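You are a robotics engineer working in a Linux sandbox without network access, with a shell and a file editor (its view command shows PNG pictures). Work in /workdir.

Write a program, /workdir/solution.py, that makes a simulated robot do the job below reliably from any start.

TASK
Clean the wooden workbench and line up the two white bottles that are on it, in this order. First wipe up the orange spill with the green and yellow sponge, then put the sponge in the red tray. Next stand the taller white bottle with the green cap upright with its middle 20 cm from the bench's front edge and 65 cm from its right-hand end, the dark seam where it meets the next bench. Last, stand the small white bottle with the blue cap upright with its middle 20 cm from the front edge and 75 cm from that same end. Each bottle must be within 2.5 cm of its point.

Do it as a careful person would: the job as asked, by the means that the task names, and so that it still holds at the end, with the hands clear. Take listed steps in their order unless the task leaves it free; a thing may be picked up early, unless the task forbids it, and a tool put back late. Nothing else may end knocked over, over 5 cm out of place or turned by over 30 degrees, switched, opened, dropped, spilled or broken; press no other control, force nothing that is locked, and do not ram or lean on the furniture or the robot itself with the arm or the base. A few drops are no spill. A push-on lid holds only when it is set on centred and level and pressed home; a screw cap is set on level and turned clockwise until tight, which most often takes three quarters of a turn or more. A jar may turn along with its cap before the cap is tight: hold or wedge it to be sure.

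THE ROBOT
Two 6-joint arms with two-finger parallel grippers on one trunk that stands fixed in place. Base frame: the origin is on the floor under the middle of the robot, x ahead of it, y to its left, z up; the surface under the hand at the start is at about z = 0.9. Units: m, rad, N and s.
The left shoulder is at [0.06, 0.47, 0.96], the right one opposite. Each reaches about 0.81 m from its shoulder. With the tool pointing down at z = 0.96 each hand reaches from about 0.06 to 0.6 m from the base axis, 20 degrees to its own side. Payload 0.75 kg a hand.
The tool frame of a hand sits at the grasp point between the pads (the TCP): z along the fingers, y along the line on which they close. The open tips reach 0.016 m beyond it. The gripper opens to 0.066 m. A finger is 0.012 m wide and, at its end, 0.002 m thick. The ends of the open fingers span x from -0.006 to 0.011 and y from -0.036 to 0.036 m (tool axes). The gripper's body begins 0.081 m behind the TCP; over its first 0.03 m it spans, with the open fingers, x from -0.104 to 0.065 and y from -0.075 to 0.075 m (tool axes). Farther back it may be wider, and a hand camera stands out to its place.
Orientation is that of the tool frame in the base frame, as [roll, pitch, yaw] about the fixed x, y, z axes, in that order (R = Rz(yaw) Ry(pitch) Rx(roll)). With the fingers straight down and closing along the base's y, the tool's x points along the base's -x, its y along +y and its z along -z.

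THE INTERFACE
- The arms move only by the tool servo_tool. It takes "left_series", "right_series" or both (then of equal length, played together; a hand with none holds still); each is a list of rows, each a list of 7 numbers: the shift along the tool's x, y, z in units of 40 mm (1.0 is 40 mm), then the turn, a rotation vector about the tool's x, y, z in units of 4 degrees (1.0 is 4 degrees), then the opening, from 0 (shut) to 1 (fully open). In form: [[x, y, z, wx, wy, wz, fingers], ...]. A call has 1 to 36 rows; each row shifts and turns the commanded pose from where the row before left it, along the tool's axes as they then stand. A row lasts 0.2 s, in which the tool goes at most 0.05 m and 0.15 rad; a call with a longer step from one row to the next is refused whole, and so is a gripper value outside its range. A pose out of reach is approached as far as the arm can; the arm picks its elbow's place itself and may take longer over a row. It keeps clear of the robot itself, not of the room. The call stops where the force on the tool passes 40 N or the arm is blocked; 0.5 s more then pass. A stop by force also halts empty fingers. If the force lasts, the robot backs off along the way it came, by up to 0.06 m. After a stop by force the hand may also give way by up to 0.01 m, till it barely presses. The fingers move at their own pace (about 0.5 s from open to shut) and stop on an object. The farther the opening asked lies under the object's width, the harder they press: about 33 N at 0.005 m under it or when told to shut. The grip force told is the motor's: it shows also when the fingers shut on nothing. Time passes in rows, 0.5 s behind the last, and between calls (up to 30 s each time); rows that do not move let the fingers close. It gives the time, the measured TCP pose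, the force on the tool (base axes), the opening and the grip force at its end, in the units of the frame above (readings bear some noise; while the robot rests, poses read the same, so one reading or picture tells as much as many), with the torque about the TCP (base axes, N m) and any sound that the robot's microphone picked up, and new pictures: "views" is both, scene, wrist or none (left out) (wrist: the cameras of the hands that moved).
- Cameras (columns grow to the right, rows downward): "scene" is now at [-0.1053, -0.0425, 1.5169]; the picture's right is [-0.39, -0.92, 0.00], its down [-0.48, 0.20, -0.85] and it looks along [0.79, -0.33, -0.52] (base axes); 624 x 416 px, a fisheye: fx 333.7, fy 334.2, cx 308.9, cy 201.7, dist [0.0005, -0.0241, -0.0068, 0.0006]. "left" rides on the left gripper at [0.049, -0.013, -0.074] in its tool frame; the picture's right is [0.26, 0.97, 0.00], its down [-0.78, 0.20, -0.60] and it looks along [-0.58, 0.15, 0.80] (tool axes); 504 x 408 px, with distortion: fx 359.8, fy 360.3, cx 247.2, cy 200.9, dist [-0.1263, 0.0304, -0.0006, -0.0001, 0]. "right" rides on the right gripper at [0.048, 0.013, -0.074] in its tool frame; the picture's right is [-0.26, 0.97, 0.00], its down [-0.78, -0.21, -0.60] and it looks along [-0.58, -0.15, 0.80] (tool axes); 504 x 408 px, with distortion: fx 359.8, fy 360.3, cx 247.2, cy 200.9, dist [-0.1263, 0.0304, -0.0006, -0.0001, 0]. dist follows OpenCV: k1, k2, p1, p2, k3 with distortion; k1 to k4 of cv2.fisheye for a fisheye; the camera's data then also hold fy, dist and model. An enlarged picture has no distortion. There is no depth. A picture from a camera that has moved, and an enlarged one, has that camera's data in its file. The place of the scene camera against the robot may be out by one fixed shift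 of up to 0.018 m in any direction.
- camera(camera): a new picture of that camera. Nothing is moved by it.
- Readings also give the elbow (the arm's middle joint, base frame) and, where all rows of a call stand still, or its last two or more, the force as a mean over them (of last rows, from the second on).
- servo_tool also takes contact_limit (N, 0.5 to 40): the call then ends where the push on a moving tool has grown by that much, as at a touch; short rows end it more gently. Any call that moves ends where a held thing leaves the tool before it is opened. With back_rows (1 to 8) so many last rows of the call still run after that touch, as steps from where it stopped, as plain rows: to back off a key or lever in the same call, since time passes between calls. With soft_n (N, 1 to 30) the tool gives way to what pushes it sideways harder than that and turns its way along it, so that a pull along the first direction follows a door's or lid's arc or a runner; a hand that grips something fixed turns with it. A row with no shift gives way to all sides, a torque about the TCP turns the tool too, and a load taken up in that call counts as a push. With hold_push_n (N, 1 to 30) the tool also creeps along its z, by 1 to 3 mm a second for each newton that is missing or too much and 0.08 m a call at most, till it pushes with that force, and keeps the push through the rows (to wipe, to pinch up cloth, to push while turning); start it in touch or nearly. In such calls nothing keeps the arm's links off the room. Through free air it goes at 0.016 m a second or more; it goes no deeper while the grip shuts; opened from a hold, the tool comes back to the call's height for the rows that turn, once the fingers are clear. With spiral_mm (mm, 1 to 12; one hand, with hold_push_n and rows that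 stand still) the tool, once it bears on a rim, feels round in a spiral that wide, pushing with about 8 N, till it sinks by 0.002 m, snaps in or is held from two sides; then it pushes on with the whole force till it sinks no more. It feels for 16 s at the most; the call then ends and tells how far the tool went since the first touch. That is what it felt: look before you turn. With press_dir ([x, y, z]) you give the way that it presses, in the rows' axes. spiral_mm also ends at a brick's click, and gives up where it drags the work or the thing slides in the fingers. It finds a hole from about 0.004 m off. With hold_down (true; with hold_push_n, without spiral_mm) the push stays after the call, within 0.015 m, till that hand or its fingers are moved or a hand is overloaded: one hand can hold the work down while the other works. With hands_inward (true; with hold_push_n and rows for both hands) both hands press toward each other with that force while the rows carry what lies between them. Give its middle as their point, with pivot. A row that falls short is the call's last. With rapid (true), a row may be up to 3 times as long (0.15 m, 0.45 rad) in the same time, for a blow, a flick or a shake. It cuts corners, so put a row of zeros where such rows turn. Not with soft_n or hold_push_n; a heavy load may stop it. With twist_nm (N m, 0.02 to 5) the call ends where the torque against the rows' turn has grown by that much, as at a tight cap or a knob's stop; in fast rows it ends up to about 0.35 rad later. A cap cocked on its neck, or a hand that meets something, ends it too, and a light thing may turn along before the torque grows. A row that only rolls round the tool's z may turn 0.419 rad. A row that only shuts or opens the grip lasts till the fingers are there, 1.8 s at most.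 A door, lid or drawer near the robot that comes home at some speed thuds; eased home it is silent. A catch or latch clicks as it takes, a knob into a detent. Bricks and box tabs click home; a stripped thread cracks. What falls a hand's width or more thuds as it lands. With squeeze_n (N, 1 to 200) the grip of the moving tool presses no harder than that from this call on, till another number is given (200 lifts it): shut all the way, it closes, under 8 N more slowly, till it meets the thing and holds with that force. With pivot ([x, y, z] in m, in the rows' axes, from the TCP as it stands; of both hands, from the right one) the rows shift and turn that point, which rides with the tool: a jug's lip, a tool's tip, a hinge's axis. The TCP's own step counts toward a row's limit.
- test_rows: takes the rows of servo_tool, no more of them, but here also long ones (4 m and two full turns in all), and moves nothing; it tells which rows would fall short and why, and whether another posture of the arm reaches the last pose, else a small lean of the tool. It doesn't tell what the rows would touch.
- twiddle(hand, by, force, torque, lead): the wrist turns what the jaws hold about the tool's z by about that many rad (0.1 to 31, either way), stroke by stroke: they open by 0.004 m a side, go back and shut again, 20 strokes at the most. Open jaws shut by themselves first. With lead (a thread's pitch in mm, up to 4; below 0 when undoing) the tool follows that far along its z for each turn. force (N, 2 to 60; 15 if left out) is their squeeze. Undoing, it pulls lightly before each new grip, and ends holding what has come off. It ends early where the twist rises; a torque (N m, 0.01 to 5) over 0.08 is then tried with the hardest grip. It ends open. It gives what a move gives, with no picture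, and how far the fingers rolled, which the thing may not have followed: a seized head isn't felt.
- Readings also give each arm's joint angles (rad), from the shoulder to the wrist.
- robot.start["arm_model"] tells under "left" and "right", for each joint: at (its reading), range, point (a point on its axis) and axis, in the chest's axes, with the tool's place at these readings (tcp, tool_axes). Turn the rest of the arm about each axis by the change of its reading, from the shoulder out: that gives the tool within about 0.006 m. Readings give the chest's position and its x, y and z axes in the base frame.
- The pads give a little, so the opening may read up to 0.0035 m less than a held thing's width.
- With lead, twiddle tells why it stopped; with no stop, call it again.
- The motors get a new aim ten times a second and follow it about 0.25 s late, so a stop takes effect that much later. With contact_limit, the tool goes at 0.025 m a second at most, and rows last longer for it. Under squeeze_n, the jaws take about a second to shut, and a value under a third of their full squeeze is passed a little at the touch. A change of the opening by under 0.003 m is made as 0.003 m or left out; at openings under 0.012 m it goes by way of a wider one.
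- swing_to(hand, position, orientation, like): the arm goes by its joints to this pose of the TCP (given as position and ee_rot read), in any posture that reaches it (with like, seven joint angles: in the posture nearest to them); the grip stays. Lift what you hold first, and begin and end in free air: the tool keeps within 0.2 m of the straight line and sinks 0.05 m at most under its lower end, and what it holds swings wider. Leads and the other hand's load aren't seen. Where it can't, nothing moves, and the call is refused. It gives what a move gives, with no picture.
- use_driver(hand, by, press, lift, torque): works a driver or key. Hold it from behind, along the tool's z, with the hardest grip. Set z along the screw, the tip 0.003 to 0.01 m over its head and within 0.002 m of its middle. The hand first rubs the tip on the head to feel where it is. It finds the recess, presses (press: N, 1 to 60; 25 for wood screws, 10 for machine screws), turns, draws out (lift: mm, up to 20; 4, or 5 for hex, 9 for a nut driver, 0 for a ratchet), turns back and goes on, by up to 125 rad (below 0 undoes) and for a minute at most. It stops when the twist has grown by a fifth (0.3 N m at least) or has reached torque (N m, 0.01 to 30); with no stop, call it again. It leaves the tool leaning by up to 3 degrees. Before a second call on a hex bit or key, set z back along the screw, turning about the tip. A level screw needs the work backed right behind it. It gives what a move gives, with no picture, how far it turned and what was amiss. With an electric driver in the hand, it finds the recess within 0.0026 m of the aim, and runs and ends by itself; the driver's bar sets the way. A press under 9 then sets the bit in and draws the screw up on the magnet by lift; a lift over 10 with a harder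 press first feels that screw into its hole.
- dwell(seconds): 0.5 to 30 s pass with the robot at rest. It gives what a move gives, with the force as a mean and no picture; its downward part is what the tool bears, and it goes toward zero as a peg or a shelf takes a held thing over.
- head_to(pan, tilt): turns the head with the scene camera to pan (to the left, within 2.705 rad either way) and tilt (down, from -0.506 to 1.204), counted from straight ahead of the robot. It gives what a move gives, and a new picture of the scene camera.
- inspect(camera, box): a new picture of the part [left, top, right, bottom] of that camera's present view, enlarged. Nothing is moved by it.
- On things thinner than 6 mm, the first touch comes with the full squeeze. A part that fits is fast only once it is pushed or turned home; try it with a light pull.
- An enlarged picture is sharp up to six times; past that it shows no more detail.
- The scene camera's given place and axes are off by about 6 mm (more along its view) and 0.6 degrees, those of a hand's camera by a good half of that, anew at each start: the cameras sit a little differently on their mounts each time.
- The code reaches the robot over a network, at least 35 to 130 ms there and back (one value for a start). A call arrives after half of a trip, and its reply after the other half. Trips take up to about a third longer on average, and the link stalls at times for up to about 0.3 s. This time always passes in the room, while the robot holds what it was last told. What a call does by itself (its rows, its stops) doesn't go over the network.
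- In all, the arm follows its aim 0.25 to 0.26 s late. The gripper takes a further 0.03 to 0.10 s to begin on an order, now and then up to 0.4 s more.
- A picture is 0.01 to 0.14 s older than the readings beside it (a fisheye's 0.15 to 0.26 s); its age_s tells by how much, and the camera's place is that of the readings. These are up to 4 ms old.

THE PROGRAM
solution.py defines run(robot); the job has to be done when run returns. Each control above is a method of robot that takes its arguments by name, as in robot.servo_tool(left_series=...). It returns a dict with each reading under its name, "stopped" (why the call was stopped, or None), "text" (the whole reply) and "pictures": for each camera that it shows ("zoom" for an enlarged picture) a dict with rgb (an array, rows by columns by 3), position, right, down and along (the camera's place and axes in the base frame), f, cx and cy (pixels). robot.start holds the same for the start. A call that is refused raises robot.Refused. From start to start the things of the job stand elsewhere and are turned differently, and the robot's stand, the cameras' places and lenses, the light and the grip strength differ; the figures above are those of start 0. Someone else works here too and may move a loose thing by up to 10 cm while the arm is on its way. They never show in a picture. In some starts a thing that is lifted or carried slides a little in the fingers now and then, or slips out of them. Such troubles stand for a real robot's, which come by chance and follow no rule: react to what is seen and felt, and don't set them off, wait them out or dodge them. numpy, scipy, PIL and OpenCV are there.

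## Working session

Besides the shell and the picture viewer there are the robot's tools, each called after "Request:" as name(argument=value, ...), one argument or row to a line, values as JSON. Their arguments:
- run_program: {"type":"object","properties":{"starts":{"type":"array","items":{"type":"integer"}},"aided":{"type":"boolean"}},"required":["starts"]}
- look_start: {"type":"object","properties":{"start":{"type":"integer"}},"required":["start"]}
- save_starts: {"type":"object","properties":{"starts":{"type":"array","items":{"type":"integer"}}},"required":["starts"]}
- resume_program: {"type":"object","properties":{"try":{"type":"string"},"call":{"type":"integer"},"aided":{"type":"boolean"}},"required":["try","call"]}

Start 0 reads:
time_s: 0.0
left_position: [0.2869, 0.0441, 1.0949]
left_ee_rot: [3.129, -0.007, 3.14]
left_force: [-0.9, 0.5, 0.3]
left_moment: [0.06, 0.02, 0.03]
left_finger_gap: 0.0659
left_grip_force: 0.0
left_joint angles: [1.08, 0.539, 0.0, 0.663, 0.0, 1.953, 1.079]
left_elbow: [0.1568, 0.289, 1.1869]
right_position: [0.3273, -0.2608, 1.0971]
right_ee_rot: [-3.136, -0.007, -3.14]
right_force: [-0.4, -0.9, 0.6]
right_moment: [0.02, -0.03, -0.03]
right_finger_gap: 0.0659
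right_grip_force: 0.0
right_joint angles: [0.663, -0.054, 0.0, 1.51, 0.002, 1.695, 0.661]
right_elbow: [0.094, -0.4429, 1.263]
chest position: [0.0, 0.0002, 0.9599]
chest axes: [[1.0, 0.0, 0.0], [0.0, 1.0, 0.0], [0.0, 0.0, 1.0]]
head pan, tilt: [-0.396, 0.55]
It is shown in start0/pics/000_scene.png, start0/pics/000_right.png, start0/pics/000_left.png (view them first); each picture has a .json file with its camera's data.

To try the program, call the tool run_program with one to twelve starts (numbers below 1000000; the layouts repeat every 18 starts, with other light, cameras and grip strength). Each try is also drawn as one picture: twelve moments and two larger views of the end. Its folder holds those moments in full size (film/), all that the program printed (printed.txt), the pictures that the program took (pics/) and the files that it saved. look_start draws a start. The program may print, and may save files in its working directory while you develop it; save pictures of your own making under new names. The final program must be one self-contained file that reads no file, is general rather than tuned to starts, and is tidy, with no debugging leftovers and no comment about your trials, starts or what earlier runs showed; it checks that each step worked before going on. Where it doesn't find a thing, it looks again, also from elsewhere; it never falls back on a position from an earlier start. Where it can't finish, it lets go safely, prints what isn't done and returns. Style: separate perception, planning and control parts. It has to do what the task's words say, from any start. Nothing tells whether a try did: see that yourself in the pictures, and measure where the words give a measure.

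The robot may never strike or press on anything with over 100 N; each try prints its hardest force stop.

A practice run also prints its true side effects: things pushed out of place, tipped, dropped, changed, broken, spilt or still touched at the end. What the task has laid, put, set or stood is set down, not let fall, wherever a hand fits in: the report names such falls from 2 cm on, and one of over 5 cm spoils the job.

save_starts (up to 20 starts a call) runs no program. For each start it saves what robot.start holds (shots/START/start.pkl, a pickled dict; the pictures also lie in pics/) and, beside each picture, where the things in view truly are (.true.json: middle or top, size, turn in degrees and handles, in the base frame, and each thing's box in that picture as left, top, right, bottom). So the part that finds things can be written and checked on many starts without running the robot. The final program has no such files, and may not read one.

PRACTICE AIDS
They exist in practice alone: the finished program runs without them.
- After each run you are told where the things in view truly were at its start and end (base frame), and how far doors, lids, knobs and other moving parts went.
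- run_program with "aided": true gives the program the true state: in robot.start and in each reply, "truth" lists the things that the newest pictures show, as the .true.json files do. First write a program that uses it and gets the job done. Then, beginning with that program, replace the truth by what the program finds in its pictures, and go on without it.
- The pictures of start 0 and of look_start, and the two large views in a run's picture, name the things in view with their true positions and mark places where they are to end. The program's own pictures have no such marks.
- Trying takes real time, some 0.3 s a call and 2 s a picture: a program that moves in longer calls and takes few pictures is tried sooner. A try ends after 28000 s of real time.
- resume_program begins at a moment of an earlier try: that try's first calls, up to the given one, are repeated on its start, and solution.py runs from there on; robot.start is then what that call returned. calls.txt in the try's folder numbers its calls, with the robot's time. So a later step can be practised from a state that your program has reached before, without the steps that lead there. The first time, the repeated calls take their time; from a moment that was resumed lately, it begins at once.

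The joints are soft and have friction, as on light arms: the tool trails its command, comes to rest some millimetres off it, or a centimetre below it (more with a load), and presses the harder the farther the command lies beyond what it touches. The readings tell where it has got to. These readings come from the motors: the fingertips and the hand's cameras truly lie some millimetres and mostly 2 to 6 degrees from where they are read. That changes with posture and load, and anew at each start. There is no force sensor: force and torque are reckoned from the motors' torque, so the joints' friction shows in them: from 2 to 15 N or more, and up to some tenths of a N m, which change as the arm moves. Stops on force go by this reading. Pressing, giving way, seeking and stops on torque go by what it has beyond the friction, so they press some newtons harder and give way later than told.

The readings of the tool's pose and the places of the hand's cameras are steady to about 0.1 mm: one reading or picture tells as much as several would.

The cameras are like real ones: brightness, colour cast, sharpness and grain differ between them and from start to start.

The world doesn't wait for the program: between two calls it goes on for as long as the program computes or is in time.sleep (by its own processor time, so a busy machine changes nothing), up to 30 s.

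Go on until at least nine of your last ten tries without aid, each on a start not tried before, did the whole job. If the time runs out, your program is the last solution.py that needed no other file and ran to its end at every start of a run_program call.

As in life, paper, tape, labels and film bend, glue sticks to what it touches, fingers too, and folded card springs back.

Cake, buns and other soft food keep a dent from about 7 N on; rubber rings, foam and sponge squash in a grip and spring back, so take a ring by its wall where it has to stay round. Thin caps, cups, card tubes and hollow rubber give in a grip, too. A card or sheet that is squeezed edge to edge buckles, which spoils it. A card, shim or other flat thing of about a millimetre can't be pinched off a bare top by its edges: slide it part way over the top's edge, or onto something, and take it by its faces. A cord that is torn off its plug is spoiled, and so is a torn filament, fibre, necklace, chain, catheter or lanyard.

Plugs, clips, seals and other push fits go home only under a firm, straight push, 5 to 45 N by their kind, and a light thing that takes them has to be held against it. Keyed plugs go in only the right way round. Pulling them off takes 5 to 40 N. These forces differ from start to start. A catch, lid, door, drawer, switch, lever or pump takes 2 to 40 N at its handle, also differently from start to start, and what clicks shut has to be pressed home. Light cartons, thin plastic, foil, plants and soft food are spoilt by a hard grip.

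```bash
cd /workdir; ls -laR . | head -50; cat start0/pics/*.json; nproc; free -g; python3 -c "import cv2, numpy, scipy; print(cv2.__version__, numpy.__version__, scipy.__version__)"
```

```text
.:
total 16
drwxr-xr-x  4 agent agent 4096 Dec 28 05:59 .
drwxr-xr-x 22 root  root  4096 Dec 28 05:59 ..
drwxr-xr-x  2 agent agent 4096 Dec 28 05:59 pics
drwxr-xr-x  3 agent agent 4096 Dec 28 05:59 start0

./pics:
total 8
drwxr-xr-x 2 agent agent 4096 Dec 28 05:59 .
drwxr-xr-x 4 agent agent 4096 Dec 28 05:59 ..

./start0:
total 12
drwxr-xr-x 3 agent agent 4096 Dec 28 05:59 .
drwxr-xr-x 4 agent agent 4096 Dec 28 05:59 ..
drwxr-xr-x 2 agent agent 4096 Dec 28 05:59 pics

./start0/pics:
total 960
drwxr-xr-x 2 agent agent   4096 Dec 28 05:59 .
drwxr-xr-x 3 agent agent   4096 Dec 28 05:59 ..
-rw-r--r-- 1 agent agent    273 Jan  1  1970 000_left.json
-rw-r--r-- 1 agent agent 286636 Jan  1  1970 000_left.png
-rw-r--r-- 1 agent agent    281 Jan  1  1970 000_right.json
-rw-r--r-- 1 agent agent 299539 Jan  1  1970 000_right.png
-rw-r--r-- 1 agent agent    275 Jan  1  1970 000_scene.json
-rw-r--r-- 1 agent agent 370102 Jan  1  1970 000_scene.png
{"position": [0.2388, 0.0305, 1.1688], "right": [-0.2523, 0.9675, 0.0134], "down": [0.781, 0.1955, 0.593], "along": [0.5712, 0.16, -0.805], "f": 359.8, "cx": 247.2, "cy": 200.9, "fy": 360.3, "dist": [-0.1263, 0.0304, -0.0006, -0.0001, 0], "model": "radial", "age_s": 0.026}{"position": [0.2794, -0.2477, 1.1723], "right": [0.2563, 0.9666, -0.0078], "down": [0.7809, -0.2023, 0.5909], "along": [0.5696, -0.1575, -0.8067], "f": 359.8, "cx": 247.2, "cy": 200.9, "fy": 360.3, "dist": [-0.1263, 0.0304, -0.0006, -0.0001, 0], "model": "radial", "age_s": 0.041}{"position": [-0.1053, -0.0425, 1.5169], "right": [-0.386, -0.9225, 0.0], "down": [-0.4815, 0.2015, -0.853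], "along": [0.7869, -0.3292, -0.522], "f": 333.7, "cx": 308.9, "cy": 201.7, "fy": 334.2, "dist": [0.0005, -0.0241, -0.0068, 0.0006], "model": "fisheye", "age_s": 0.233}2
               total        used        free      shared  buff/cache   available
Mem:               3           0           3           0           0           3
Swap:              0           0           0
4.12.0 2.3.5 1.16.1
```

View /workdir/start0/pics/000_scene.png

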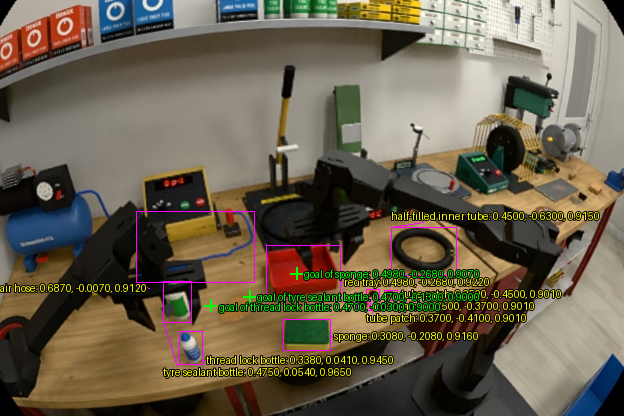

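View /workdir/start0/pics/000_right.png

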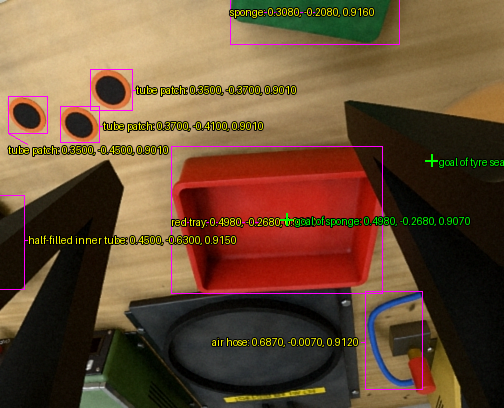

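View /workdir/start0/pics/000_left.png

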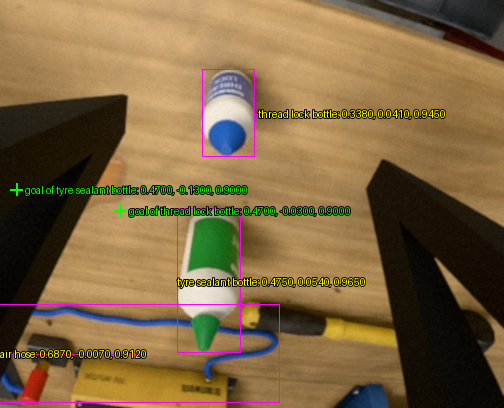

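Request:
save_starts(
  starts=[0,1,2,3,4,5,6,7,8,9,10,11,12,13,14,15,16,17],
)

```text
shots/0: start.pkl, pics/000_scene.true.json, pics/000_right.true.json, pics/000_left.true.json
shots/1: start.pkl, pics/000_scene.true.json, pics/000_right.true.json, pics/000_left.true.json
shots/2: start.pkl, pics/000_scene.true.json, pics/000_right.true.json, pics/000_left.true.json
shots/3: start.pkl, pics/000_scene.true.json, pics/000_right.true.json, pics/000_left.true.json
shots/4: start.pkl, pics/000_scene.true.json, pics/000_right.true.json, pics/000_left.true.json
shots/5: start.pkl, pics/000_scene.true.json, pics/000_right.true.json, pics/000_left.true.json
shots/6: start.pkl, pics/000_scene.true.json, pics/000_right.true.json, pics/000_left.true.json
shots/7: start.pkl, pics/000_scene.true.json, pics/000_right.true.json, pics/000_left.true.json
shots/8: start.pkl, pics/000_scene.true.json, pics/000_right.true.json, pics/000_left.true.json
shots/9: start.pkl, pics/000_scene.true.json, pics/000_right.true.json, pics/000_left.true.json
shots/10: start.pkl, pics/000_scene.true.json, pics/000_right.true.json, pics/000_left.true.json
shots/11: start.pkl, pics/000_scene.true.json, pics/000_right.true.json, pics/000_left.true.json
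shots/12: start.pkl, pics/000_scene.true.json, pics/000_right.true.json, pics/000_left.true.json
shots/13: start.pkl, pics/000_scene.true.json, pics/000_right.true.json, pics/000_left.true.json
shots/14: start.pkl, pics/000_scene.true.json, pics/000_right.true.json, pics/000_left.true.json
shots/15: start.pkl, pics/000_scene.true.json, pics/000_right.true.json, pics/000_left.true.json
shots/16: start.pkl, pics/000_scene.true.json, pics/000_right.true.json, pics/000_left.true.json
shots/17: start.pkl, pics/000_scene.true.json, pics/000_right.true.json, pics/000_left.true.json
```

Request:
look_start(
  start=1,
)

```text
time_s: 0.0
left_position: [0.2967, 0.1943, 1.0972]
left_ee_rot: [3.133, -0.005, 3.14]
left_force: [-0.1, -0.1, -0.9]
left_moment: [0.01, 0.01, 0.02]
left_finger_gap: 0.066
left_grip_force: 0.2
left_joint angles: [0.862, 0.028, 0.0, 1.414, 0.0, 1.71, 0.86]
left_elbow: [0.1038, 0.418, 1.2579]
right_position: [0.2797, -0.0774, 1.0957]
right_ee_rot: [-3.129, -0.003, -3.142]
right_force: [-1.1, -0.7, -0.7]
right_moment: [-0.02, -0.03, -0.02]
right_finger_gap: 0.066
right_grip_force: 0.3
right_joint angles: [1.061, 0.361, 0.0, 0.953, -0.002, 1.84, 1.059]
right_elbow: [0.139, -0.329, 1.2189]
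chest position: [-0.0001, -0.0002, 0.9601]
chest axes: [[1.0, 0.0, 0.0], [0.0, 1.0, 0.0], [0.0, 0.0, 1.0]]
head pan, tilt: [-0.257, 1.178]
pictures: runs/002_start1/pics/000_scene.png, runs/002_start1/pics/000_right.png, runs/002_start1/pics/000_left.png
```

```bash
cd /workdir; ls -R shots/0 runs; cat shots/0/pics/000_scene.true.json; echo; python3 - <<'E'
import pickle
s=pickle.load(open('shots/0/start.pkl','rb'))
def show(d,ind=0):
    for k,v in d.items():
        if isinstance(v,dict):
            print(' '*ind+k); show(v,ind+2)
        elif hasattr(v,'shape'): print(' '*ind+k,v.shape, v if v.size<20 else '')
        else: print(' '*ind+k,repr(v))
show(s)
E
```

```text
runs:
002_start1

runs/002_start1:
pics

runs/002_start1/pics:
000_left.json
000_left.png
000_right.json
000_right.png
000_scene.json
000_scene.png

shots/0:
pics
start.pkl

shots/0/pics:
000_left.json
000_left.png
000_left.true.json
000_right.json
000_right.png
000_right.true.json
000_scene.json
000_scene.png
000_scene.true.json
{"time_s": 0.0, "things": [{"name": "sponge", "centre": [0.308, -0.208, 0.916], "corners": [[0.263, -0.238, 0.929], [0.319, -0.261, 0.917], [0.353, -0.178, 0.903], [0.297, -0.155, 0.917]], "top_z": 0.932, "box": [283, 319, 330, 350]}, {"name": "red tray", "centre": [0.498, -0.268, 0.922], "size": [0.16, 0.13, 0.045], "yaw": 81.0, "tilt": 0, "foot_top_z": [0.9, 0.945], "box": [266, 245, 340, 299]}, {"name": "tyre sealant bottle", "centre": [0.475, 0.054, 0.965], "size": [0.048, 0.048, 0.13], "yaw": -173.0, "tilt": 0, "foot_top_z": [0.9, 1.03], "box": [163, 281, 191, 322]}, {"name": "tyre bench top", "top": [0.418, -0.03, 0.9], "size": [1.44, 0.27], "yaw": -90.0}, {"name": "thread lock bottle", "centre": [0.338, 0.041, 0.945], "size": [0.032, 0.032, 0.09], "yaw": -64.0, "tilt":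 0, "foot_top_z": [0.9, 0.99], "box": [179, 331, 202, 364]}, {"name": "tube patch", "centre": [0.35, -0.37, 0.901], "size": [0.032, 0.032, 0.002], "yaw": 90.0, "tilt": 0, "foot_top_z": [0.9, 0.902], "box": [356, 299, 370, 310]}, {"name": "tube patch", "centre": [0.37, -0.41, 0.901], "size": [0.032, 0.032, 0.002], "yaw": 90.0, "tilt": 0, "foot_top_z": [0.9, 0.902], "box": [366, 289, 379, 299]}, {"name": "tube patch", "centre": [0.35, -0.45, 0.901], "size": [0.032, 0.032, 0.002], "yaw": 90.0, "tilt": 0, "foot_top_z": [0.9, 0.902], "box": [384, 290, 397, 300]}, {"name": "half-filled inner tube", "centre": [0.45, -0.63, 0.915], "size": [0.192, 0.192, 0.03], "yaw": 130.0, "tilt": 0, "foot_top_z": [0.9, 0.93], "box": [391, 227, 456, 275]}, {"name": "air hose", "centre": [0.687, -0.007, 0.912], "corners": [[0.655, 0.168, 0.904], [0.69, -0.178, 0.904], [0.754, -0.179, 0.956], [0.767, 0.1, 0.912]], "top_z": 0.971, "box": [136, 211, 254, 282]}]}
stopped None
text 'time_s: 0.0\nleft_position: [0.2869, 0.0441, 1.0949]\nleft_ee_rot: [3.129, -0.007, 3.14]\nleft_force: [-0.9, 0.5, 0.3]\nleft_moment: [0.06, 0.02, 0.03]\nleft_finger_gap: 0.0659\nleft_grip_force: 0.0\nleft_joint angles: [1.08, 0.539, 0.0, 0.663, 0.0, 1.953, 1.079]\nleft_elbow: [0.1568, 0.289, 1.1869]\nright_position: [0.3273, -0.2608, 1.0971]\nright_ee_rot: [-3.136, -0.007, -3.14]\nright_force: [-0.4, -0.9, 0.6]\nright_moment: [0.02, -0.03, -0.03]\nright_finger_gap: 0.0659\nright_grip_force: 0.0\nright_joint angles: [0.663, -0.054, 0.0, 1.51, 0.002, 1.695, 0.661]\nright_elbow: [0.094, -0.4429, 1.263]\nchest position: [0.0, 0.0002, 0.9599]\nchest axes: [[1.0, 0.0, 0.0], [0.0, 1.0, 0.0], [0.0, 0.0, 1.0]]\nhead pan, tilt: [-0.396, 0.55]'
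time_s 0.0
left_position [0.2869, 0.0441, 1.0949]
left_ee_rot [3.129, -0.007, 3.14]
left_force [-0.9, 0.5, 0.3]
left_moment [0.06, 0.02, 0.03]
left_finger_gap 0.0659
left_grip_force 0.0
left_joint angles [1.08, 0.539, 0.0, 0.663, 0.0, 1.953, 1.079]
left_elbow [0.1568, 0.289, 1.1869]
right_position [0.3273, -0.2608, 1.0971]
right_ee_rot [-3.136, -0.007, -3.14]
right_force [-0.4, -0.9, 0.6]
right_moment [0.02, -0.03, -0.03]
right_finger_gap 0.0659
right_grip_force 0.0
right_joint angles [0.663, -0.054, 0.0, 1.51, 0.002, 1.695, 0.661]
right_elbow [0.094, -0.4429, 1.263]
chest position [0.0, 0.0002, 0.9599]
chest axes [[1.0, 0.0, 0.0], [0.0, 1.0, 0.0], [0.0, 0.0, 1.0]]
head pan, tilt [-0.396, 0.55]
pictures
  scene
    position (3,) [-0.1053 -0.0425  1.5169]
    right (3,) [-0.386  -0.9225  0.    ]
    down (3,) [-0.4815  0.2015 -0.853 ]
    along (3,) [ 0.7869 -0.3292 -0.522 ]
    f 333.7
    cx 308.9
    cy 201.7
    fy 334.2
    dist (4,) [ 0.0005 -0.0241 -0.0068  0.0006]
    model 'fisheye'
    age_s 0.233
    rgb (416, 624, 3) 
  right
    position (3,) [ 0.2794 -0.2477  1.1723]
    right (3,) [ 0.2563  0.9666 -0.0078]
    down (3,) [ 0.7809 -0.2023  0.5909]
    along (3,) [ 0.5696 -0.1575 -0.8067]
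    f 359.8
    cx 247.2
    cy 200.9
    fy 360.3
    dist (5,) [-1.263e-01  3.040e-02 -6.000e-04 -1.000e-04  0.000e+00]
    model 'radial'
    age_s 0.041
    rgb (408, 504, 3) 
  left
    position (3,) [0.2388 0.0305 1.1688]
    right (3,) [-0.2523  0.9675  0.0134]
    down (3,) [0.781  0.1955 0.593 ]
    along (3,) [ 0.5712  0.16   -0.805 ]
    f 359.8
    cx 247.2
    cy 200.9
    fy 360.3
    dist (5,) [-1.263e-01  3.040e-02 -6.000e-04 -1.000e-04  0.000e+00]
    model 'radial'
    age_s 0.026
    rgb (408, 504, 3) 
arm_model
  left
    at [1.08123, 0.54018, 0.0, 0.6627, 0.00052, 1.95355, 1.07809]
    range [[-3.05433, 3.05433], [-1.81514, 1.22173], [0.0, 0.0], [0.03491, 3.10669], [-3.05433, 3.05433], [-1.8326, 2.19911], [-3.05433, 3.05433]]
    point [[0.06, 0.47, -0.0481], [0.06, 0.47, 0.0], [0.06, 0.47, 0.0], [0.1566, 0.2888, 0.2267], [0.2443, 0.1241, 0.2986], [0.2882, 0.0417, 0.3346], [0.2874, 0.0431, 0.2298]]
    axis [[0.0, 0.0, -1.0], [0.8825, 0.4703, 0.0], [0.0, 0.0, 0.0], [0.8825, 0.4703, 0.0], [-0.4388, 0.8235, -0.3597], [0.8826, 0.4701, -0.0005], [0.0074, -0.0128, 0.9999]]
    slides [False, False, False, False, False, False, False]
    tcp [0.2868, 0.0443, 0.1348]
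    tool_axes [[-1.0, 0.0024, 0.0066], [0.0025, 0.9999, 0.0128], [-0.0066, 0.0128, -0.9999]]
  right
    at [0.66288, -0.05358, 0.0, 1.50971, 0.00157, 1.69506, 0.66096]
    range [[-3.05433, 3.05433], [-1.81514, 1.22173], [0.0, 0.0], [0.03491, 3.10669], [-3.05433, 3.05433], [-1.8326, 2.19911], [-3.05433, 3.05433]]
    point [[0.06, -0.47, -0.048], [0.06, -0.47, 0.0], [0.06, -0.47, 0.0], [0.0942, -0.4433, 0.3028], [0.2508, -0.321, 0.3257], [0.3291, -0.2599, 0.3371], [0.3282, -0.2604, 0.2324]]
    axis [[0.0, 0.0, 1.0], [-0.6154, 0.7882, 0.0], [0.0, 0.0, 0.0], [-0.6154, 0.7882, 0.0], [0.783, 0.6114, 0.1145], [-0.6155, 0.7881, 0.0016], [-0.0085, -0.0046, -1.0]]
    slides [False, False, False, False, False, False, False]
    tcp [0.3275, -0.2608, 0.1374]
    tool_axes [[-1.0, -0.0012, 0.0078], [-0.0013, 1.0, -0.0046], [-0.0077, -0.0046, -1.0]]
```

View /workdir/runs/002_start1/pics/000_scene.png

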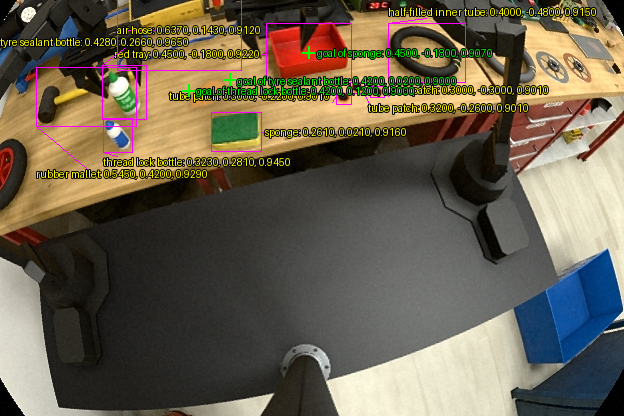

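```bash
cd /workdir; python3 - <<'E'
import pickle,json,glob
import numpy as np
for i in range(18):
    s=pickle.load(open(f'shots/{i}/start.pkl','rb'))
    th={}
    for c in ['scene','left','right']:
        for t in json.load(open(f'shots/{i}/pics/000_{c}.true.json'))['things']:
            th[t['name']+(str(t['centre'][:2]) if t['name']=='tube patch' else '')]=t
    print('==',i,'L',s['left_position'],'R',s['right_position'],'head',s['head pan, tilt'], s['pictures']['scene']['position'])
    for n,t in th.items():
        if n=='sponge':
            c=np.array(t['corners']) if 'corners' in t else None
            print('  ',n,t.get('centre'),t.get('size'),t.get('yaw'), None if c is None else (np.round(np.linalg.norm(c[0,:2]-c[1,:2]),3),np.round(np.linalg.norm(c[1,:2]-c[2,:2]),3),np.round(np.degrees(np.arctan2(*(c[2,:2]-c[1,:2])[::-1])))))
        elif 'patch' in n: pass
        else: print('  ',n,t.get('centre',t.get('top')),t.get('size'),t.get('yaw'))
E
```

```text
== 0 L [0.2869, 0.0441, 1.0949] R [0.3273, -0.2608, 1.0971] head [-0.396, 0.55] [-0.1053 -0.0425  1.5169]
   sponge [0.308, -0.208, 0.916] None None (np.float64(0.061), np.float64(0.09), np.float64(68.0))
   red tray [0.498, -0.268, 0.922] [0.16, 0.13, 0.045] 81.0
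   tyre sealant bottle [0.475, 0.054, 0.965] [0.048, 0.048, 0.13] -173.0
   tyre bench top [0.418, -0.03, 0.9] [1.44, 0.27] -90.0
   thread lock bottle [0.338, 0.041, 0.945] [0.032, 0.032, 0.09] -64.0
   half-filled inner tube [0.45, -0.63, 0.915] [0.192, 0.192, 0.03] 130.0
   air hose [0.687, -0.007, 0.912] None None
== 1 L [0.2967, 0.1943, 1.0972] R [0.2797, -0.0774, 1.0957] head [-0.257, 1.178] [-0.1425 -0.0169  1.4593]
   sponge [0.261, 0.021, 0.916] None None (np.float64(0.06), np.float64(0.09), np.float64(82.0))
   red tray [0.45, -0.18, 0.922] [0.16, 0.13, 0.045] 90.0
   tyre sealant bottle [0.428, 0.266, 0.965] [0.048, 0.048, 0.13] -68.0
   tyre bench top [0.368, 0.12, 0.9] [1.44, 0.27] -90.0
   thread lock bottle [0.323, 0.281, 0.945] [0.032, 0.032, 0.09] -138.0
   air hose [0.637, 0.143, 0.912] None None
   rubber mallet [0.545, 0.42, 0.929] [0.319, 0.101, 0.058] 90.0
   half-filled inner tube [0.4, -0.48, 0.915] [0.192, 0.192, 0.03] 130.0
== 2 L [0.2637, 0.1213, 1.0962] R [0.2632, -0.1222, 1.0961] head [-0.11, 1.201] [-0.1428 -0.0071  1.4579]
   sponge [0.449, -0.091, 0.916] None None (np.float64(0.089), np.float64(0.059), np.float64(6.0))
   red tray [0.455, -0.283, 0.922] [0.16, 0.13, 0.045] 74.0
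   tyre sealant bottle [0.457, 0.163, 0.965] [0.048, 0.048, 0.13] 166.0
   tyre bench top [0.368, 0.07, 0.9] [1.44, 0.27] -90.0
   thread lock bottle [0.356, 0.157, 0.945] [0.032, 0.032, 0.09] 57.0
   air hose [0.637, 0.094, 0.912] None None
== 3 L [0.267, 0.1146, 1.0968] R [0.2682, -0.1103, 1.0962] head [-0.005, 0.794] [-1.0930e-01 -5.0000e-04  1.4913e+00]
   sponge [0.272, -0.16, 0.916] None None (np.float64(0.06), np.float64(0.09), np.float64(26.0))
   red tray [0.446, -0.335, 0.922] [0.16, 0.13, 0.045] -94.0
   tyre sealant bottle [0.433, 0.192, 0.965] [0.048, 0.048, 0.13] 91.0
   tyre bench top [0.368, 0.02, 0.9] [1.44, 0.27] -90.0
   thread lock bottle [0.365, 0.185, 0.945] [0.032, 0.032, 0.09] 148.0
   air hose [0.637, 0.044, 0.912] None None
   rubber mallet [0.545, 0.32, 0.929] [0.319, 0.101, 0.058] 90.0
== 4 L [0.2861, 0.05, 1.0951] R [0.2975, -0.1925, 1.0965] head [-0.026, 1.107] [-0.1337 -0.002   1.4645]
   sponge [0.324, -0.212, 0.916] None None (np.float64(0.09), np.float64(0.06), np.float64(4.0))
   red tray [0.468, -0.333, 0.922] [0.16, 0.13, 0.045] 180.0
   tyre sealant bottle [0.426, 0.131, 0.965] [0.048, 0.048, 0.13] -106.0
   tyre bench top [0.368, 0.02, 0.9] [1.44, 0.27] -90.0
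   thread lock bottle [0.365, 0.122, 0.945] [0.032, 0.032, 0.09] -98.0
   air hose [0.637, 0.043, 0.912] None None
   half-filled inner tube [0.4, -0.58, 0.915] [0.192, 0.192, 0.03] 130.0
   air chuck [0.71, -0.085, 0.957] [0.024, 0.024, 0.054] -90.0
== 5 L [0.2718, 0.1013, 1.0961] R [0.3447, -0.2377, 1.0963] head [-0.129, 1.035] [-0.1281 -0.0103  1.4699]
   sponge [0.408, -0.208, 0.916] None None (np.float64(0.06), np.float64(0.09), np.float64(19.0))
   red tray [0.475, -0.354, 0.922] [0.16, 0.13, 0.045] -7.0
   tyre sealant bottle [0.515, 0.1, 0.965] [0.048, 0.048, 0.13] 126.0
   tyre bench top [0.418, 0.02, 0.9] [1.44, 0.27] -90.0
   thread lock bottle [0.299, 0.128, 0.945] [0.032, 0.032, 0.09] 60.0
   half-filled inner tube [0.45, -0.58, 0.915] [0.192, 0.192, 0.03] 130.0
== 6 L [0.2747, 0.0945, 1.0957] R [0.2644, -0.1195, 1.0963] head [-0.195, 0.555] [-0.0991 -0.0213  1.5164]
   sponge [0.351, -0.063, 0.916] None None (np.float64(0.09), np.float64(0.06), np.float64(5.0))
   red tray [0.481, -0.232, 0.922] [0.16, 0.13, 0.045] -9.0
   tyre sealant bottle [0.502, 0.095, 0.965] [0.048, 0.048, 0.13] -90.0
   tyre bench top [0.418, 0.02, 0.9] [1.44, 0.27] -90.0
   thread lock bottle [0.317, 0.088, 0.945] [0.032, 0.032, 0.09] 66.0
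== 7 L [0.2819, 0.0676, 1.095] R [0.3403, -0.242, 1.0971] head [-0.047, 1.157] [-0.1384 -0.0032  1.4608]
   sponge [0.3, -0.16, 0.916] None None (np.float64(0.09), np.float64(0.06), np.float64(15.0))
   red tray [0.454, -0.326, 0.922] [0.16, 0.13, 0.045] -70.0
   tyre sealant bottle [0.426, 0.099, 0.965] [0.048, 0.048, 0.13] 60.0
   tyre bench top [0.368, 0.02, 0.9] [1.44, 0.27] -90.0
   thread lock bottle [0.304, 0.106, 0.945] [0.032, 0.032, 0.09] -68.0
   half-filled inner tube [0.4, -0.58, 0.915] [0.192, 0.192, 0.03] 130.0
   air hose [0.637, 0.043, 0.912] None None
   air chuck [0.71, -0.085, 0.957] [0.024, 0.024, 0.054] -90.0
== 8 L [0.313, 0.1667, 1.0966] R [0.2709, -0.1023, 1.0959] head [-0.513, 0.56] [-0.1114 -0.0539  1.5157]
   sponge [0.316, -0.14, 0.916] None None (np.float64(0.06), np.float64(0.09), np.float64(52.0))
   red tray [0.481, -0.149, 0.922] [0.16, 0.13, 0.045] -180.0
   tyre sealant bottle [0.483, 0.178, 0.965] [0.048, 0.048, 0.13] -26.0
   tyre bench top [0.418, 0.07, 0.9] [1.44, 0.27] -90.0
   thread lock bottle [0.401, 0.179, 0.945] [0.032, 0.032, 0.09] -2.0
   air hose [0.687, 0.093, 0.912] None None
   rubber mallet [0.595, 0.37, 0.929] [0.319, 0.101, 0.058] 90.0
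== 9 L [0.2738, 0.0958, 1.0961] R [0.3101, -0.1719, 1.1283] head [0.185, 0.665] [-0.1038  0.0193  1.5045]
   sponge [0.41, -0.147, 0.916] None None (np.float64(0.089), np.float64(0.06), np.float64(10.0))
   red tray [0.525, -0.343, 0.922] [0.16, 0.13, 0.045] 91.0
   tyre sealant bottle [0.489, 0.169, 0.965] [0.048, 0.048, 0.13] 92.0
   tyre bench top [0.418, 0.02, 0.9] [1.44, 0.27] -90.0
   thread lock bottle [0.429, 0.196, 0.945] [0.032, 0.032, 0.09] 52.0
== 10 L [0.2817, 0.0687, 1.0956] R [0.2983, -0.1906, 1.0966] head [0.138, 0.759] [-0.1082  0.0138  1.4947]
   sponge [0.405, -0.148, 0.916] None None (np.float64(0.06), np.float64(0.09), np.float64(82.0))
   red tray [0.447, -0.337, 0.922] [0.16, 0.13, 0.045] 167.0
   tyre sealant bottle [0.441, 0.126, 0.965] [0.048, 0.048, 0.13] 99.0
   tyre bench top [0.368, 0.02, 0.9] [1.44, 0.27] -90.0
   thread lock bottle [0.261, 0.155, 0.945] [0.032, 0.032, 0.09] -34.0
   air hose [0.637, 0.043, 0.912] None None
   half-filled inner tube [0.4, -0.58, 0.915] [0.192, 0.192, 0.03] 130.0
   air chuck [0.71, -0.085, 0.957] [0.024, 0.024, 0.054] -90.0
== 11 L [0.2696, 0.1075, 1.0962] R [0.2616, -0.1265, 1.0968] head [0.11, 0.62] [-0.1004  0.0118  1.5093]
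   sponge [0.282, -0.176, 0.916] None None (np.float64(0.06), np.float64(0.09), np.float64(37.0))
   red tray [0.456, -0.243, 0.922] [0.16, 0.13, 0.045] -107.0
   tyre sealant bottle [0.422, 0.122, 0.965] [0.048, 0.048, 0.13] -136.0
   tyre bench top [0.368, 0.02, 0.9] [1.44, 0.27] -90.0
   thread lock bottle [0.321, 0.107, 0.945] [0.032, 0.032, 0.09] 114.0
   air hose [0.637, 0.043, 0.912] None None
   rubber mallet [0.545, 0.32, 0.929] [0.319, 0.101, 0.058] 90.0
== 12 L [0.2877, 0.0418, 1.0946] R [0.3585, -0.2669, 1.0967] head [-0.288, 0.532] [-0.1007 -0.0315  1.5187]
   sponge [0.26, -0.168, 0.916] None None (np.float64(0.06), np.float64(0.09), np.float64(34.0))
   red tray [0.438, -0.292, 0.922] [0.16, 0.13, 0.045] 86.0
   tyre sealant bottle [0.445, 0.058, 0.965] [0.048, 0.048, 0.13] -90.0
   tyre bench top [0.368, -0.03, 0.9] [1.44, 0.27] -90.0
   thread lock bottle [0.309, 0.077, 0.945] [0.032, 0.032, 0.09] 145.0
   air hose [0.637, -0.007, 0.912] None None
   air chuck [0.71, -0.135, 0.957] [0.024, 0.024, 0.054] -90.0
   half-filled inner tube [0.4, -0.63, 0.915] [0.192, 0.192, 0.03] 130.0
   rubber mallet [0.545, 0.27, 0.929] [0.319, 0.101, 0.058] 90.0
== 13 L [0.2774, 0.0861, 1.0956] R [0.3017, -0.1843, 1.0965] head [0.122, 0.579] [-0.0988  0.0132  1.5135]
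   sponge [0.268, -0.129, 0.916] None None (np.float64(0.06), np.float64(0.089), np.float64(41.0))
   red tray [0.459, -0.304, 0.922] [0.16, 0.13, 0.045] -109.0
   tyre sealant bottle [0.438, 0.204, 0.965] [0.048, 0.048, 0.13] 57.0
   tyre bench top [0.368, 0.02, 0.9] [1.44, 0.27] -90.0
   thread lock bottle [0.292, 0.17, 0.945] [0.032, 0.032, 0.09] 67.0
   air hose [0.637, 0.043, 0.912] None None
   air chuck [0.71, -0.085, 0.957] [0.024, 0.024, 0.054] -90.0
   half-filled inner tube [0.4, -0.58, 0.915] [0.192, 0.192, 0.03] 130.0
== 14 L [0.2809, 0.0746, 1.0952] R [0.3117, -0.1686, 1.0962] head [-0.435, 0.527] [-0.1063 -0.0467  1.5193]
   sponge [0.272, -0.129, 0.916] None None (np.float64(0.09), np.float64(0.059), np.float64(54.0))
   red tray [0.442, -0.328, 0.922] [0.16, 0.13, 0.045] -161.0
   tyre sealant bottle [0.428, 0.133, 0.965] [0.048, 0.048, 0.13] -65.0
   tyre bench top [0.368, 0.02, 0.9] [1.44, 0.27] -90.0
   thread lock bottle [0.292, 0.114, 0.945] [0.032, 0.032, 0.09] -82.0
   air hose [0.637, 0.043, 0.912] None None
   air chuck [0.71, -0.085, 0.957] [0.024, 0.024, 0.054] -90.0
== 15 L [0.2772, 0.0867, 1.0955] R [0.3162, -0.1593, 1.0958] head [0.003, 0.923] [-1.1840e-01  2.0000e-04  1.4792e+00]
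   sponge [0.313, -0.24, 0.916] None None (np.float64(0.06), np.float64(0.09), np.float64(8.0))
   red tray [0.457, -0.224, 0.922] [0.16, 0.13, 0.045] 85.0
   tyre sealant bottle [0.474, 0.118, 0.965] [0.048, 0.048, 0.13] -84.0
   tyre bench top [0.368, 0.02, 0.9] [1.44, 0.27] -90.0
   thread lock bottle [0.39, 0.141, 0.945] [0.032, 0.032, 0.09] -27.0
   air hose [0.637, 0.043, 0.912] None None
   air chuck [0.71, -0.085, 0.957] [0.024, 0.024, 0.054] -90.0
== 16 L [0.284, 0.0613, 1.095] R [0.2858, -0.2092, 1.1249] head [0.042, 0.803] [-0.11    0.0041  1.4906]
   sponge [0.329, -0.211, 0.916] None None (np.float64(0.09), np.float64(0.059), np.float64(57.0))
   red tray [0.476, -0.302, 0.922] [0.16, 0.13, 0.045] 91.0
   tyre sealant bottle [0.447, 0.028, 0.965] [0.048, 0.048, 0.13] -124.0
   tyre bench top [0.368, -0.03, 0.9] [1.44, 0.27] -90.0
   thread lock bottle [0.377, 0.068, 0.945] [0.032, 0.032, 0.09] -97.0
   air hose [0.637, -0.007, 0.912] None None
   rubber mallet [0.545, 0.27, 0.929] [0.319, 0.101, 0.058] 90.0
== 17 L [0.2811, 0.0724, 1.0955] R [0.3248, -0.2639, 1.0969] head [-0.241, 0.827] [-0.1143 -0.0227  1.4881]
   sponge [0.363, -0.283, 0.916] None None (np.float64(0.089), np.float64(0.06), np.float64(1.0))
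   red tray [0.504, -0.294, 0.922] [0.16, 0.13, 0.045] 101.0
   tyre sealant bottle [0.473, 0.062, 0.965] [0.048, 0.048, 0.13] 25.0
   tyre bench top [0.418, -0.03, 0.9] [1.44, 0.27] -90.0
   thread lock bottle [0.287, 0.089, 0.945] [0.032, 0.032, 0.09] 155.0
   half-filled inner tube [0.45, -0.63, 0.915] [0.192, 0.192, 0.03] 130.0
```

```bash
cd /workdir; mkdir -p dev; python3 - <<'E'
import pickle,cv2,numpy as np
for k in range(3):
    ims=[]
    for i in range(6*k,6*k+6):
        s=pickle.load(open(f'shots/{i}/start.pkl','rb'))
        im=s['pictures']['scene']['rgb'][:,:,::-1].copy()
        cv2.putText(im,str(i),(10,30),0,1,(0,255,255),2)
        ims.append(im)
    cv2.imwrite(f'dev/m{k}.png',np.vstack([np.hstack(ims[j*2:j*2+2]) for j in range(3)]))
E
```

```text
(no output)
```

View /workdir/dev/m0.png

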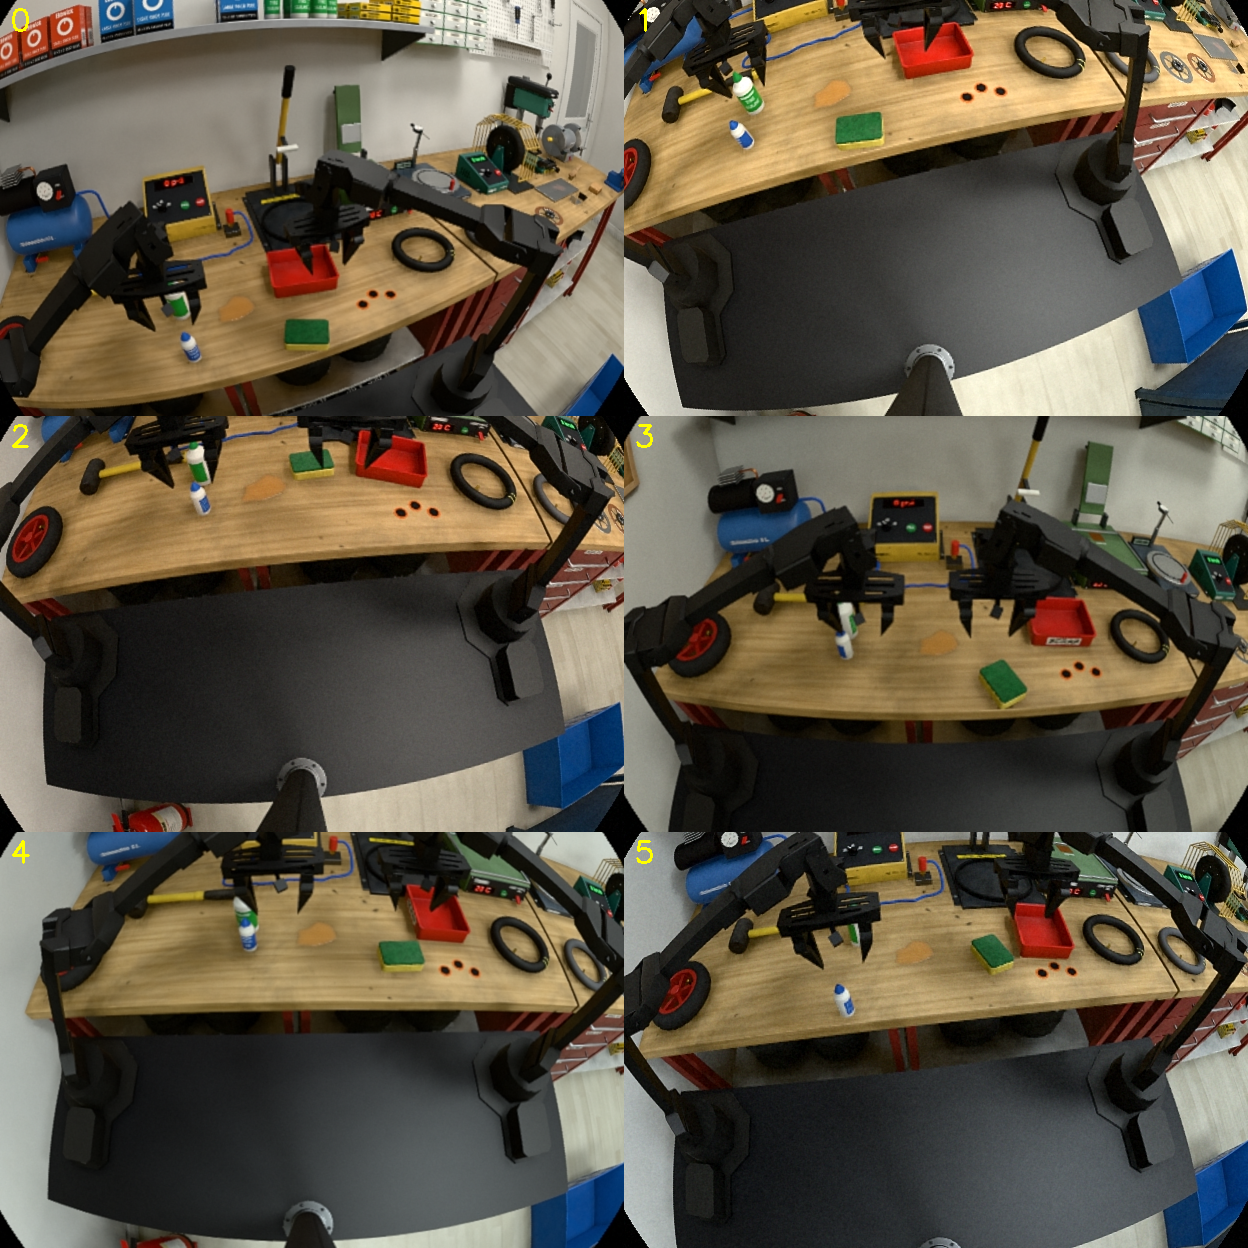

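View /workdir/dev/m1.png

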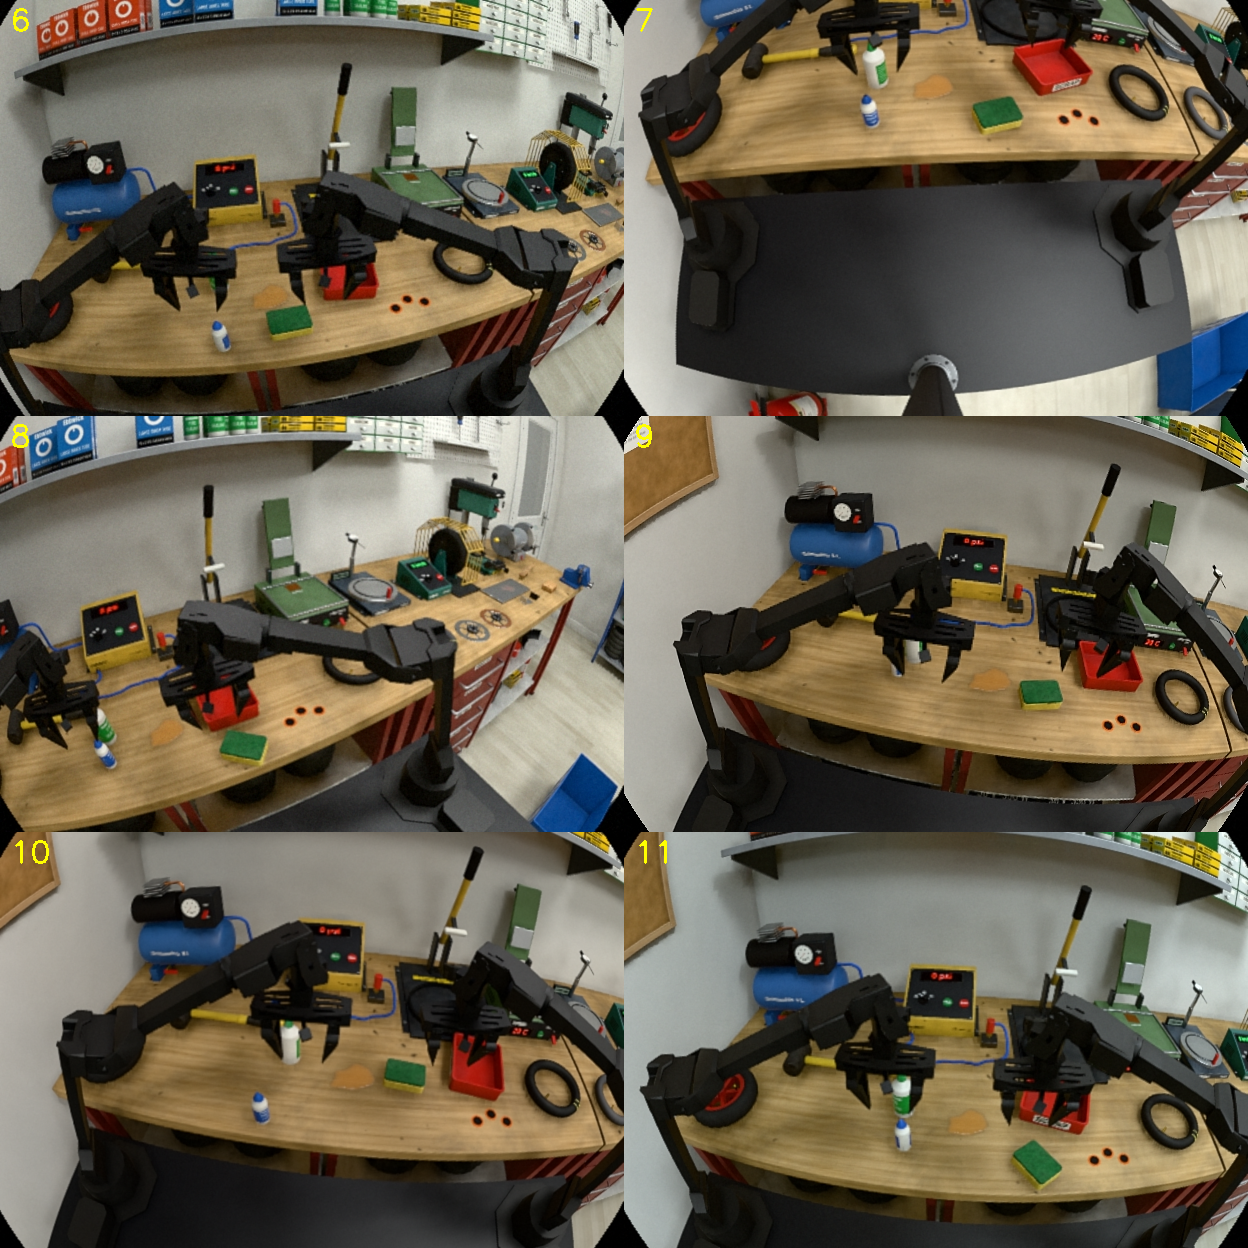

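View /workdir/dev/m2.png

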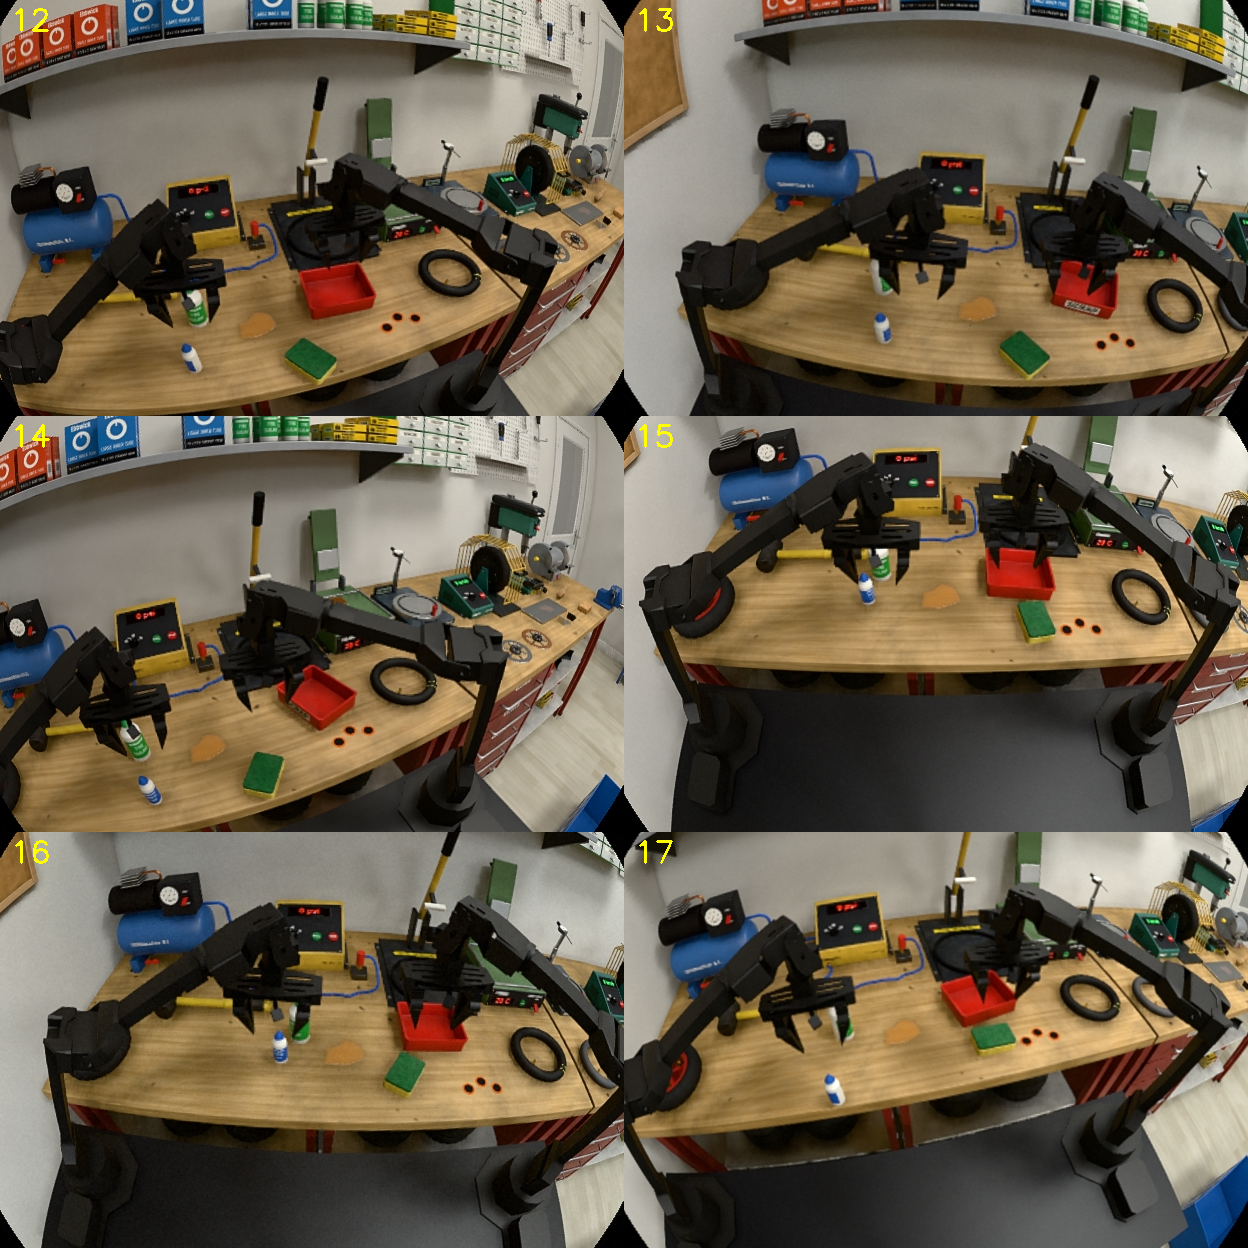

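```bash
cd /workdir; cat > solution.py <<'E'
import numpy as np, pickle
from scipy.spatial.transform import Rotation as Rot
LOG=[]
def keep(name,r):
    LOG.append((name,r)); print('##',name); print(r['text']); return r
def run(robot):
    keep('start',robot.start)
    print(robot.start.keys())
    r=keep('swingR',robot.swing_to(hand='right',position=[0.27,-0.52,1.15],orientation=[np.pi,0,np.pi]))
    r=keep('swingL',robot.swing_to(hand='left',position=[0.27,0.47,1.15],orientation=[np.pi,0,np.pi]))
    r=keep('still',robot.servo_tool(right_series=[[0,0,0,0,0,0,1]]*2,left_series=[[0,0,0,0,0,0,1]]*2,views='wrist'))
    for k in range(3):
        r=keep('still',robot.servo_tool(right_series=[[0,0,0,0,0,0,1]]*2))
    r=keep('dn',robot.servo_tool(right_series=[[0,0,0.5,0,0,0,1]]*2))
    r=keep('up',robot.servo_tool(right_series=[[0,0,-0.5,0,0,0,1]]*2))
    r=keep('y',robot.servo_tool(right_series=[[0,0.05,0,0,0,0,1]]))
    r=keep('y',robot.servo_tool(right_series=[[0,0.05,0,0,0,0,1]]))
    r=keep('y',robot.servo_tool(right_series=[[0,0.05,0,0,0,0,1]]))
    r=keep('y',robot.servo_tool(right_series=[[0,-0.15,0,0,0,0,1]]))
    r=keep('head',robot.head_to(pan=-0.2,tilt=0.85))
    r=keep('zoom',robot.inspect(camera='scene',box=[150,110,400,290]))
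    print({k:v for k,v in r['pictures']['zoom'].items() if k!='rgb'}, r['pictures']['zoom']['rgb'].shape)
    r=keep('zoom',robot.inspect(camera='scene',box=[200,160,304,230]))
    print({k:v for k,v in r['pictures']['zoom'].items() if k!='rgb'}, r['pictures']['zoom']['rgb'].shape)
    r=keep('head',robot.head_to(pan=-0.9,tilt=0.6))
    r=keep('zoom',robot.inspect(camera='scene',box=[200,120,430,290]))
    r=keep('test',robot.test_rows(left_series=[[-5,-14,4,0,0,0,1]]))
    pickle.dump(LOG,open('log.pkl','wb'))
E
```

```text
(no output)
```

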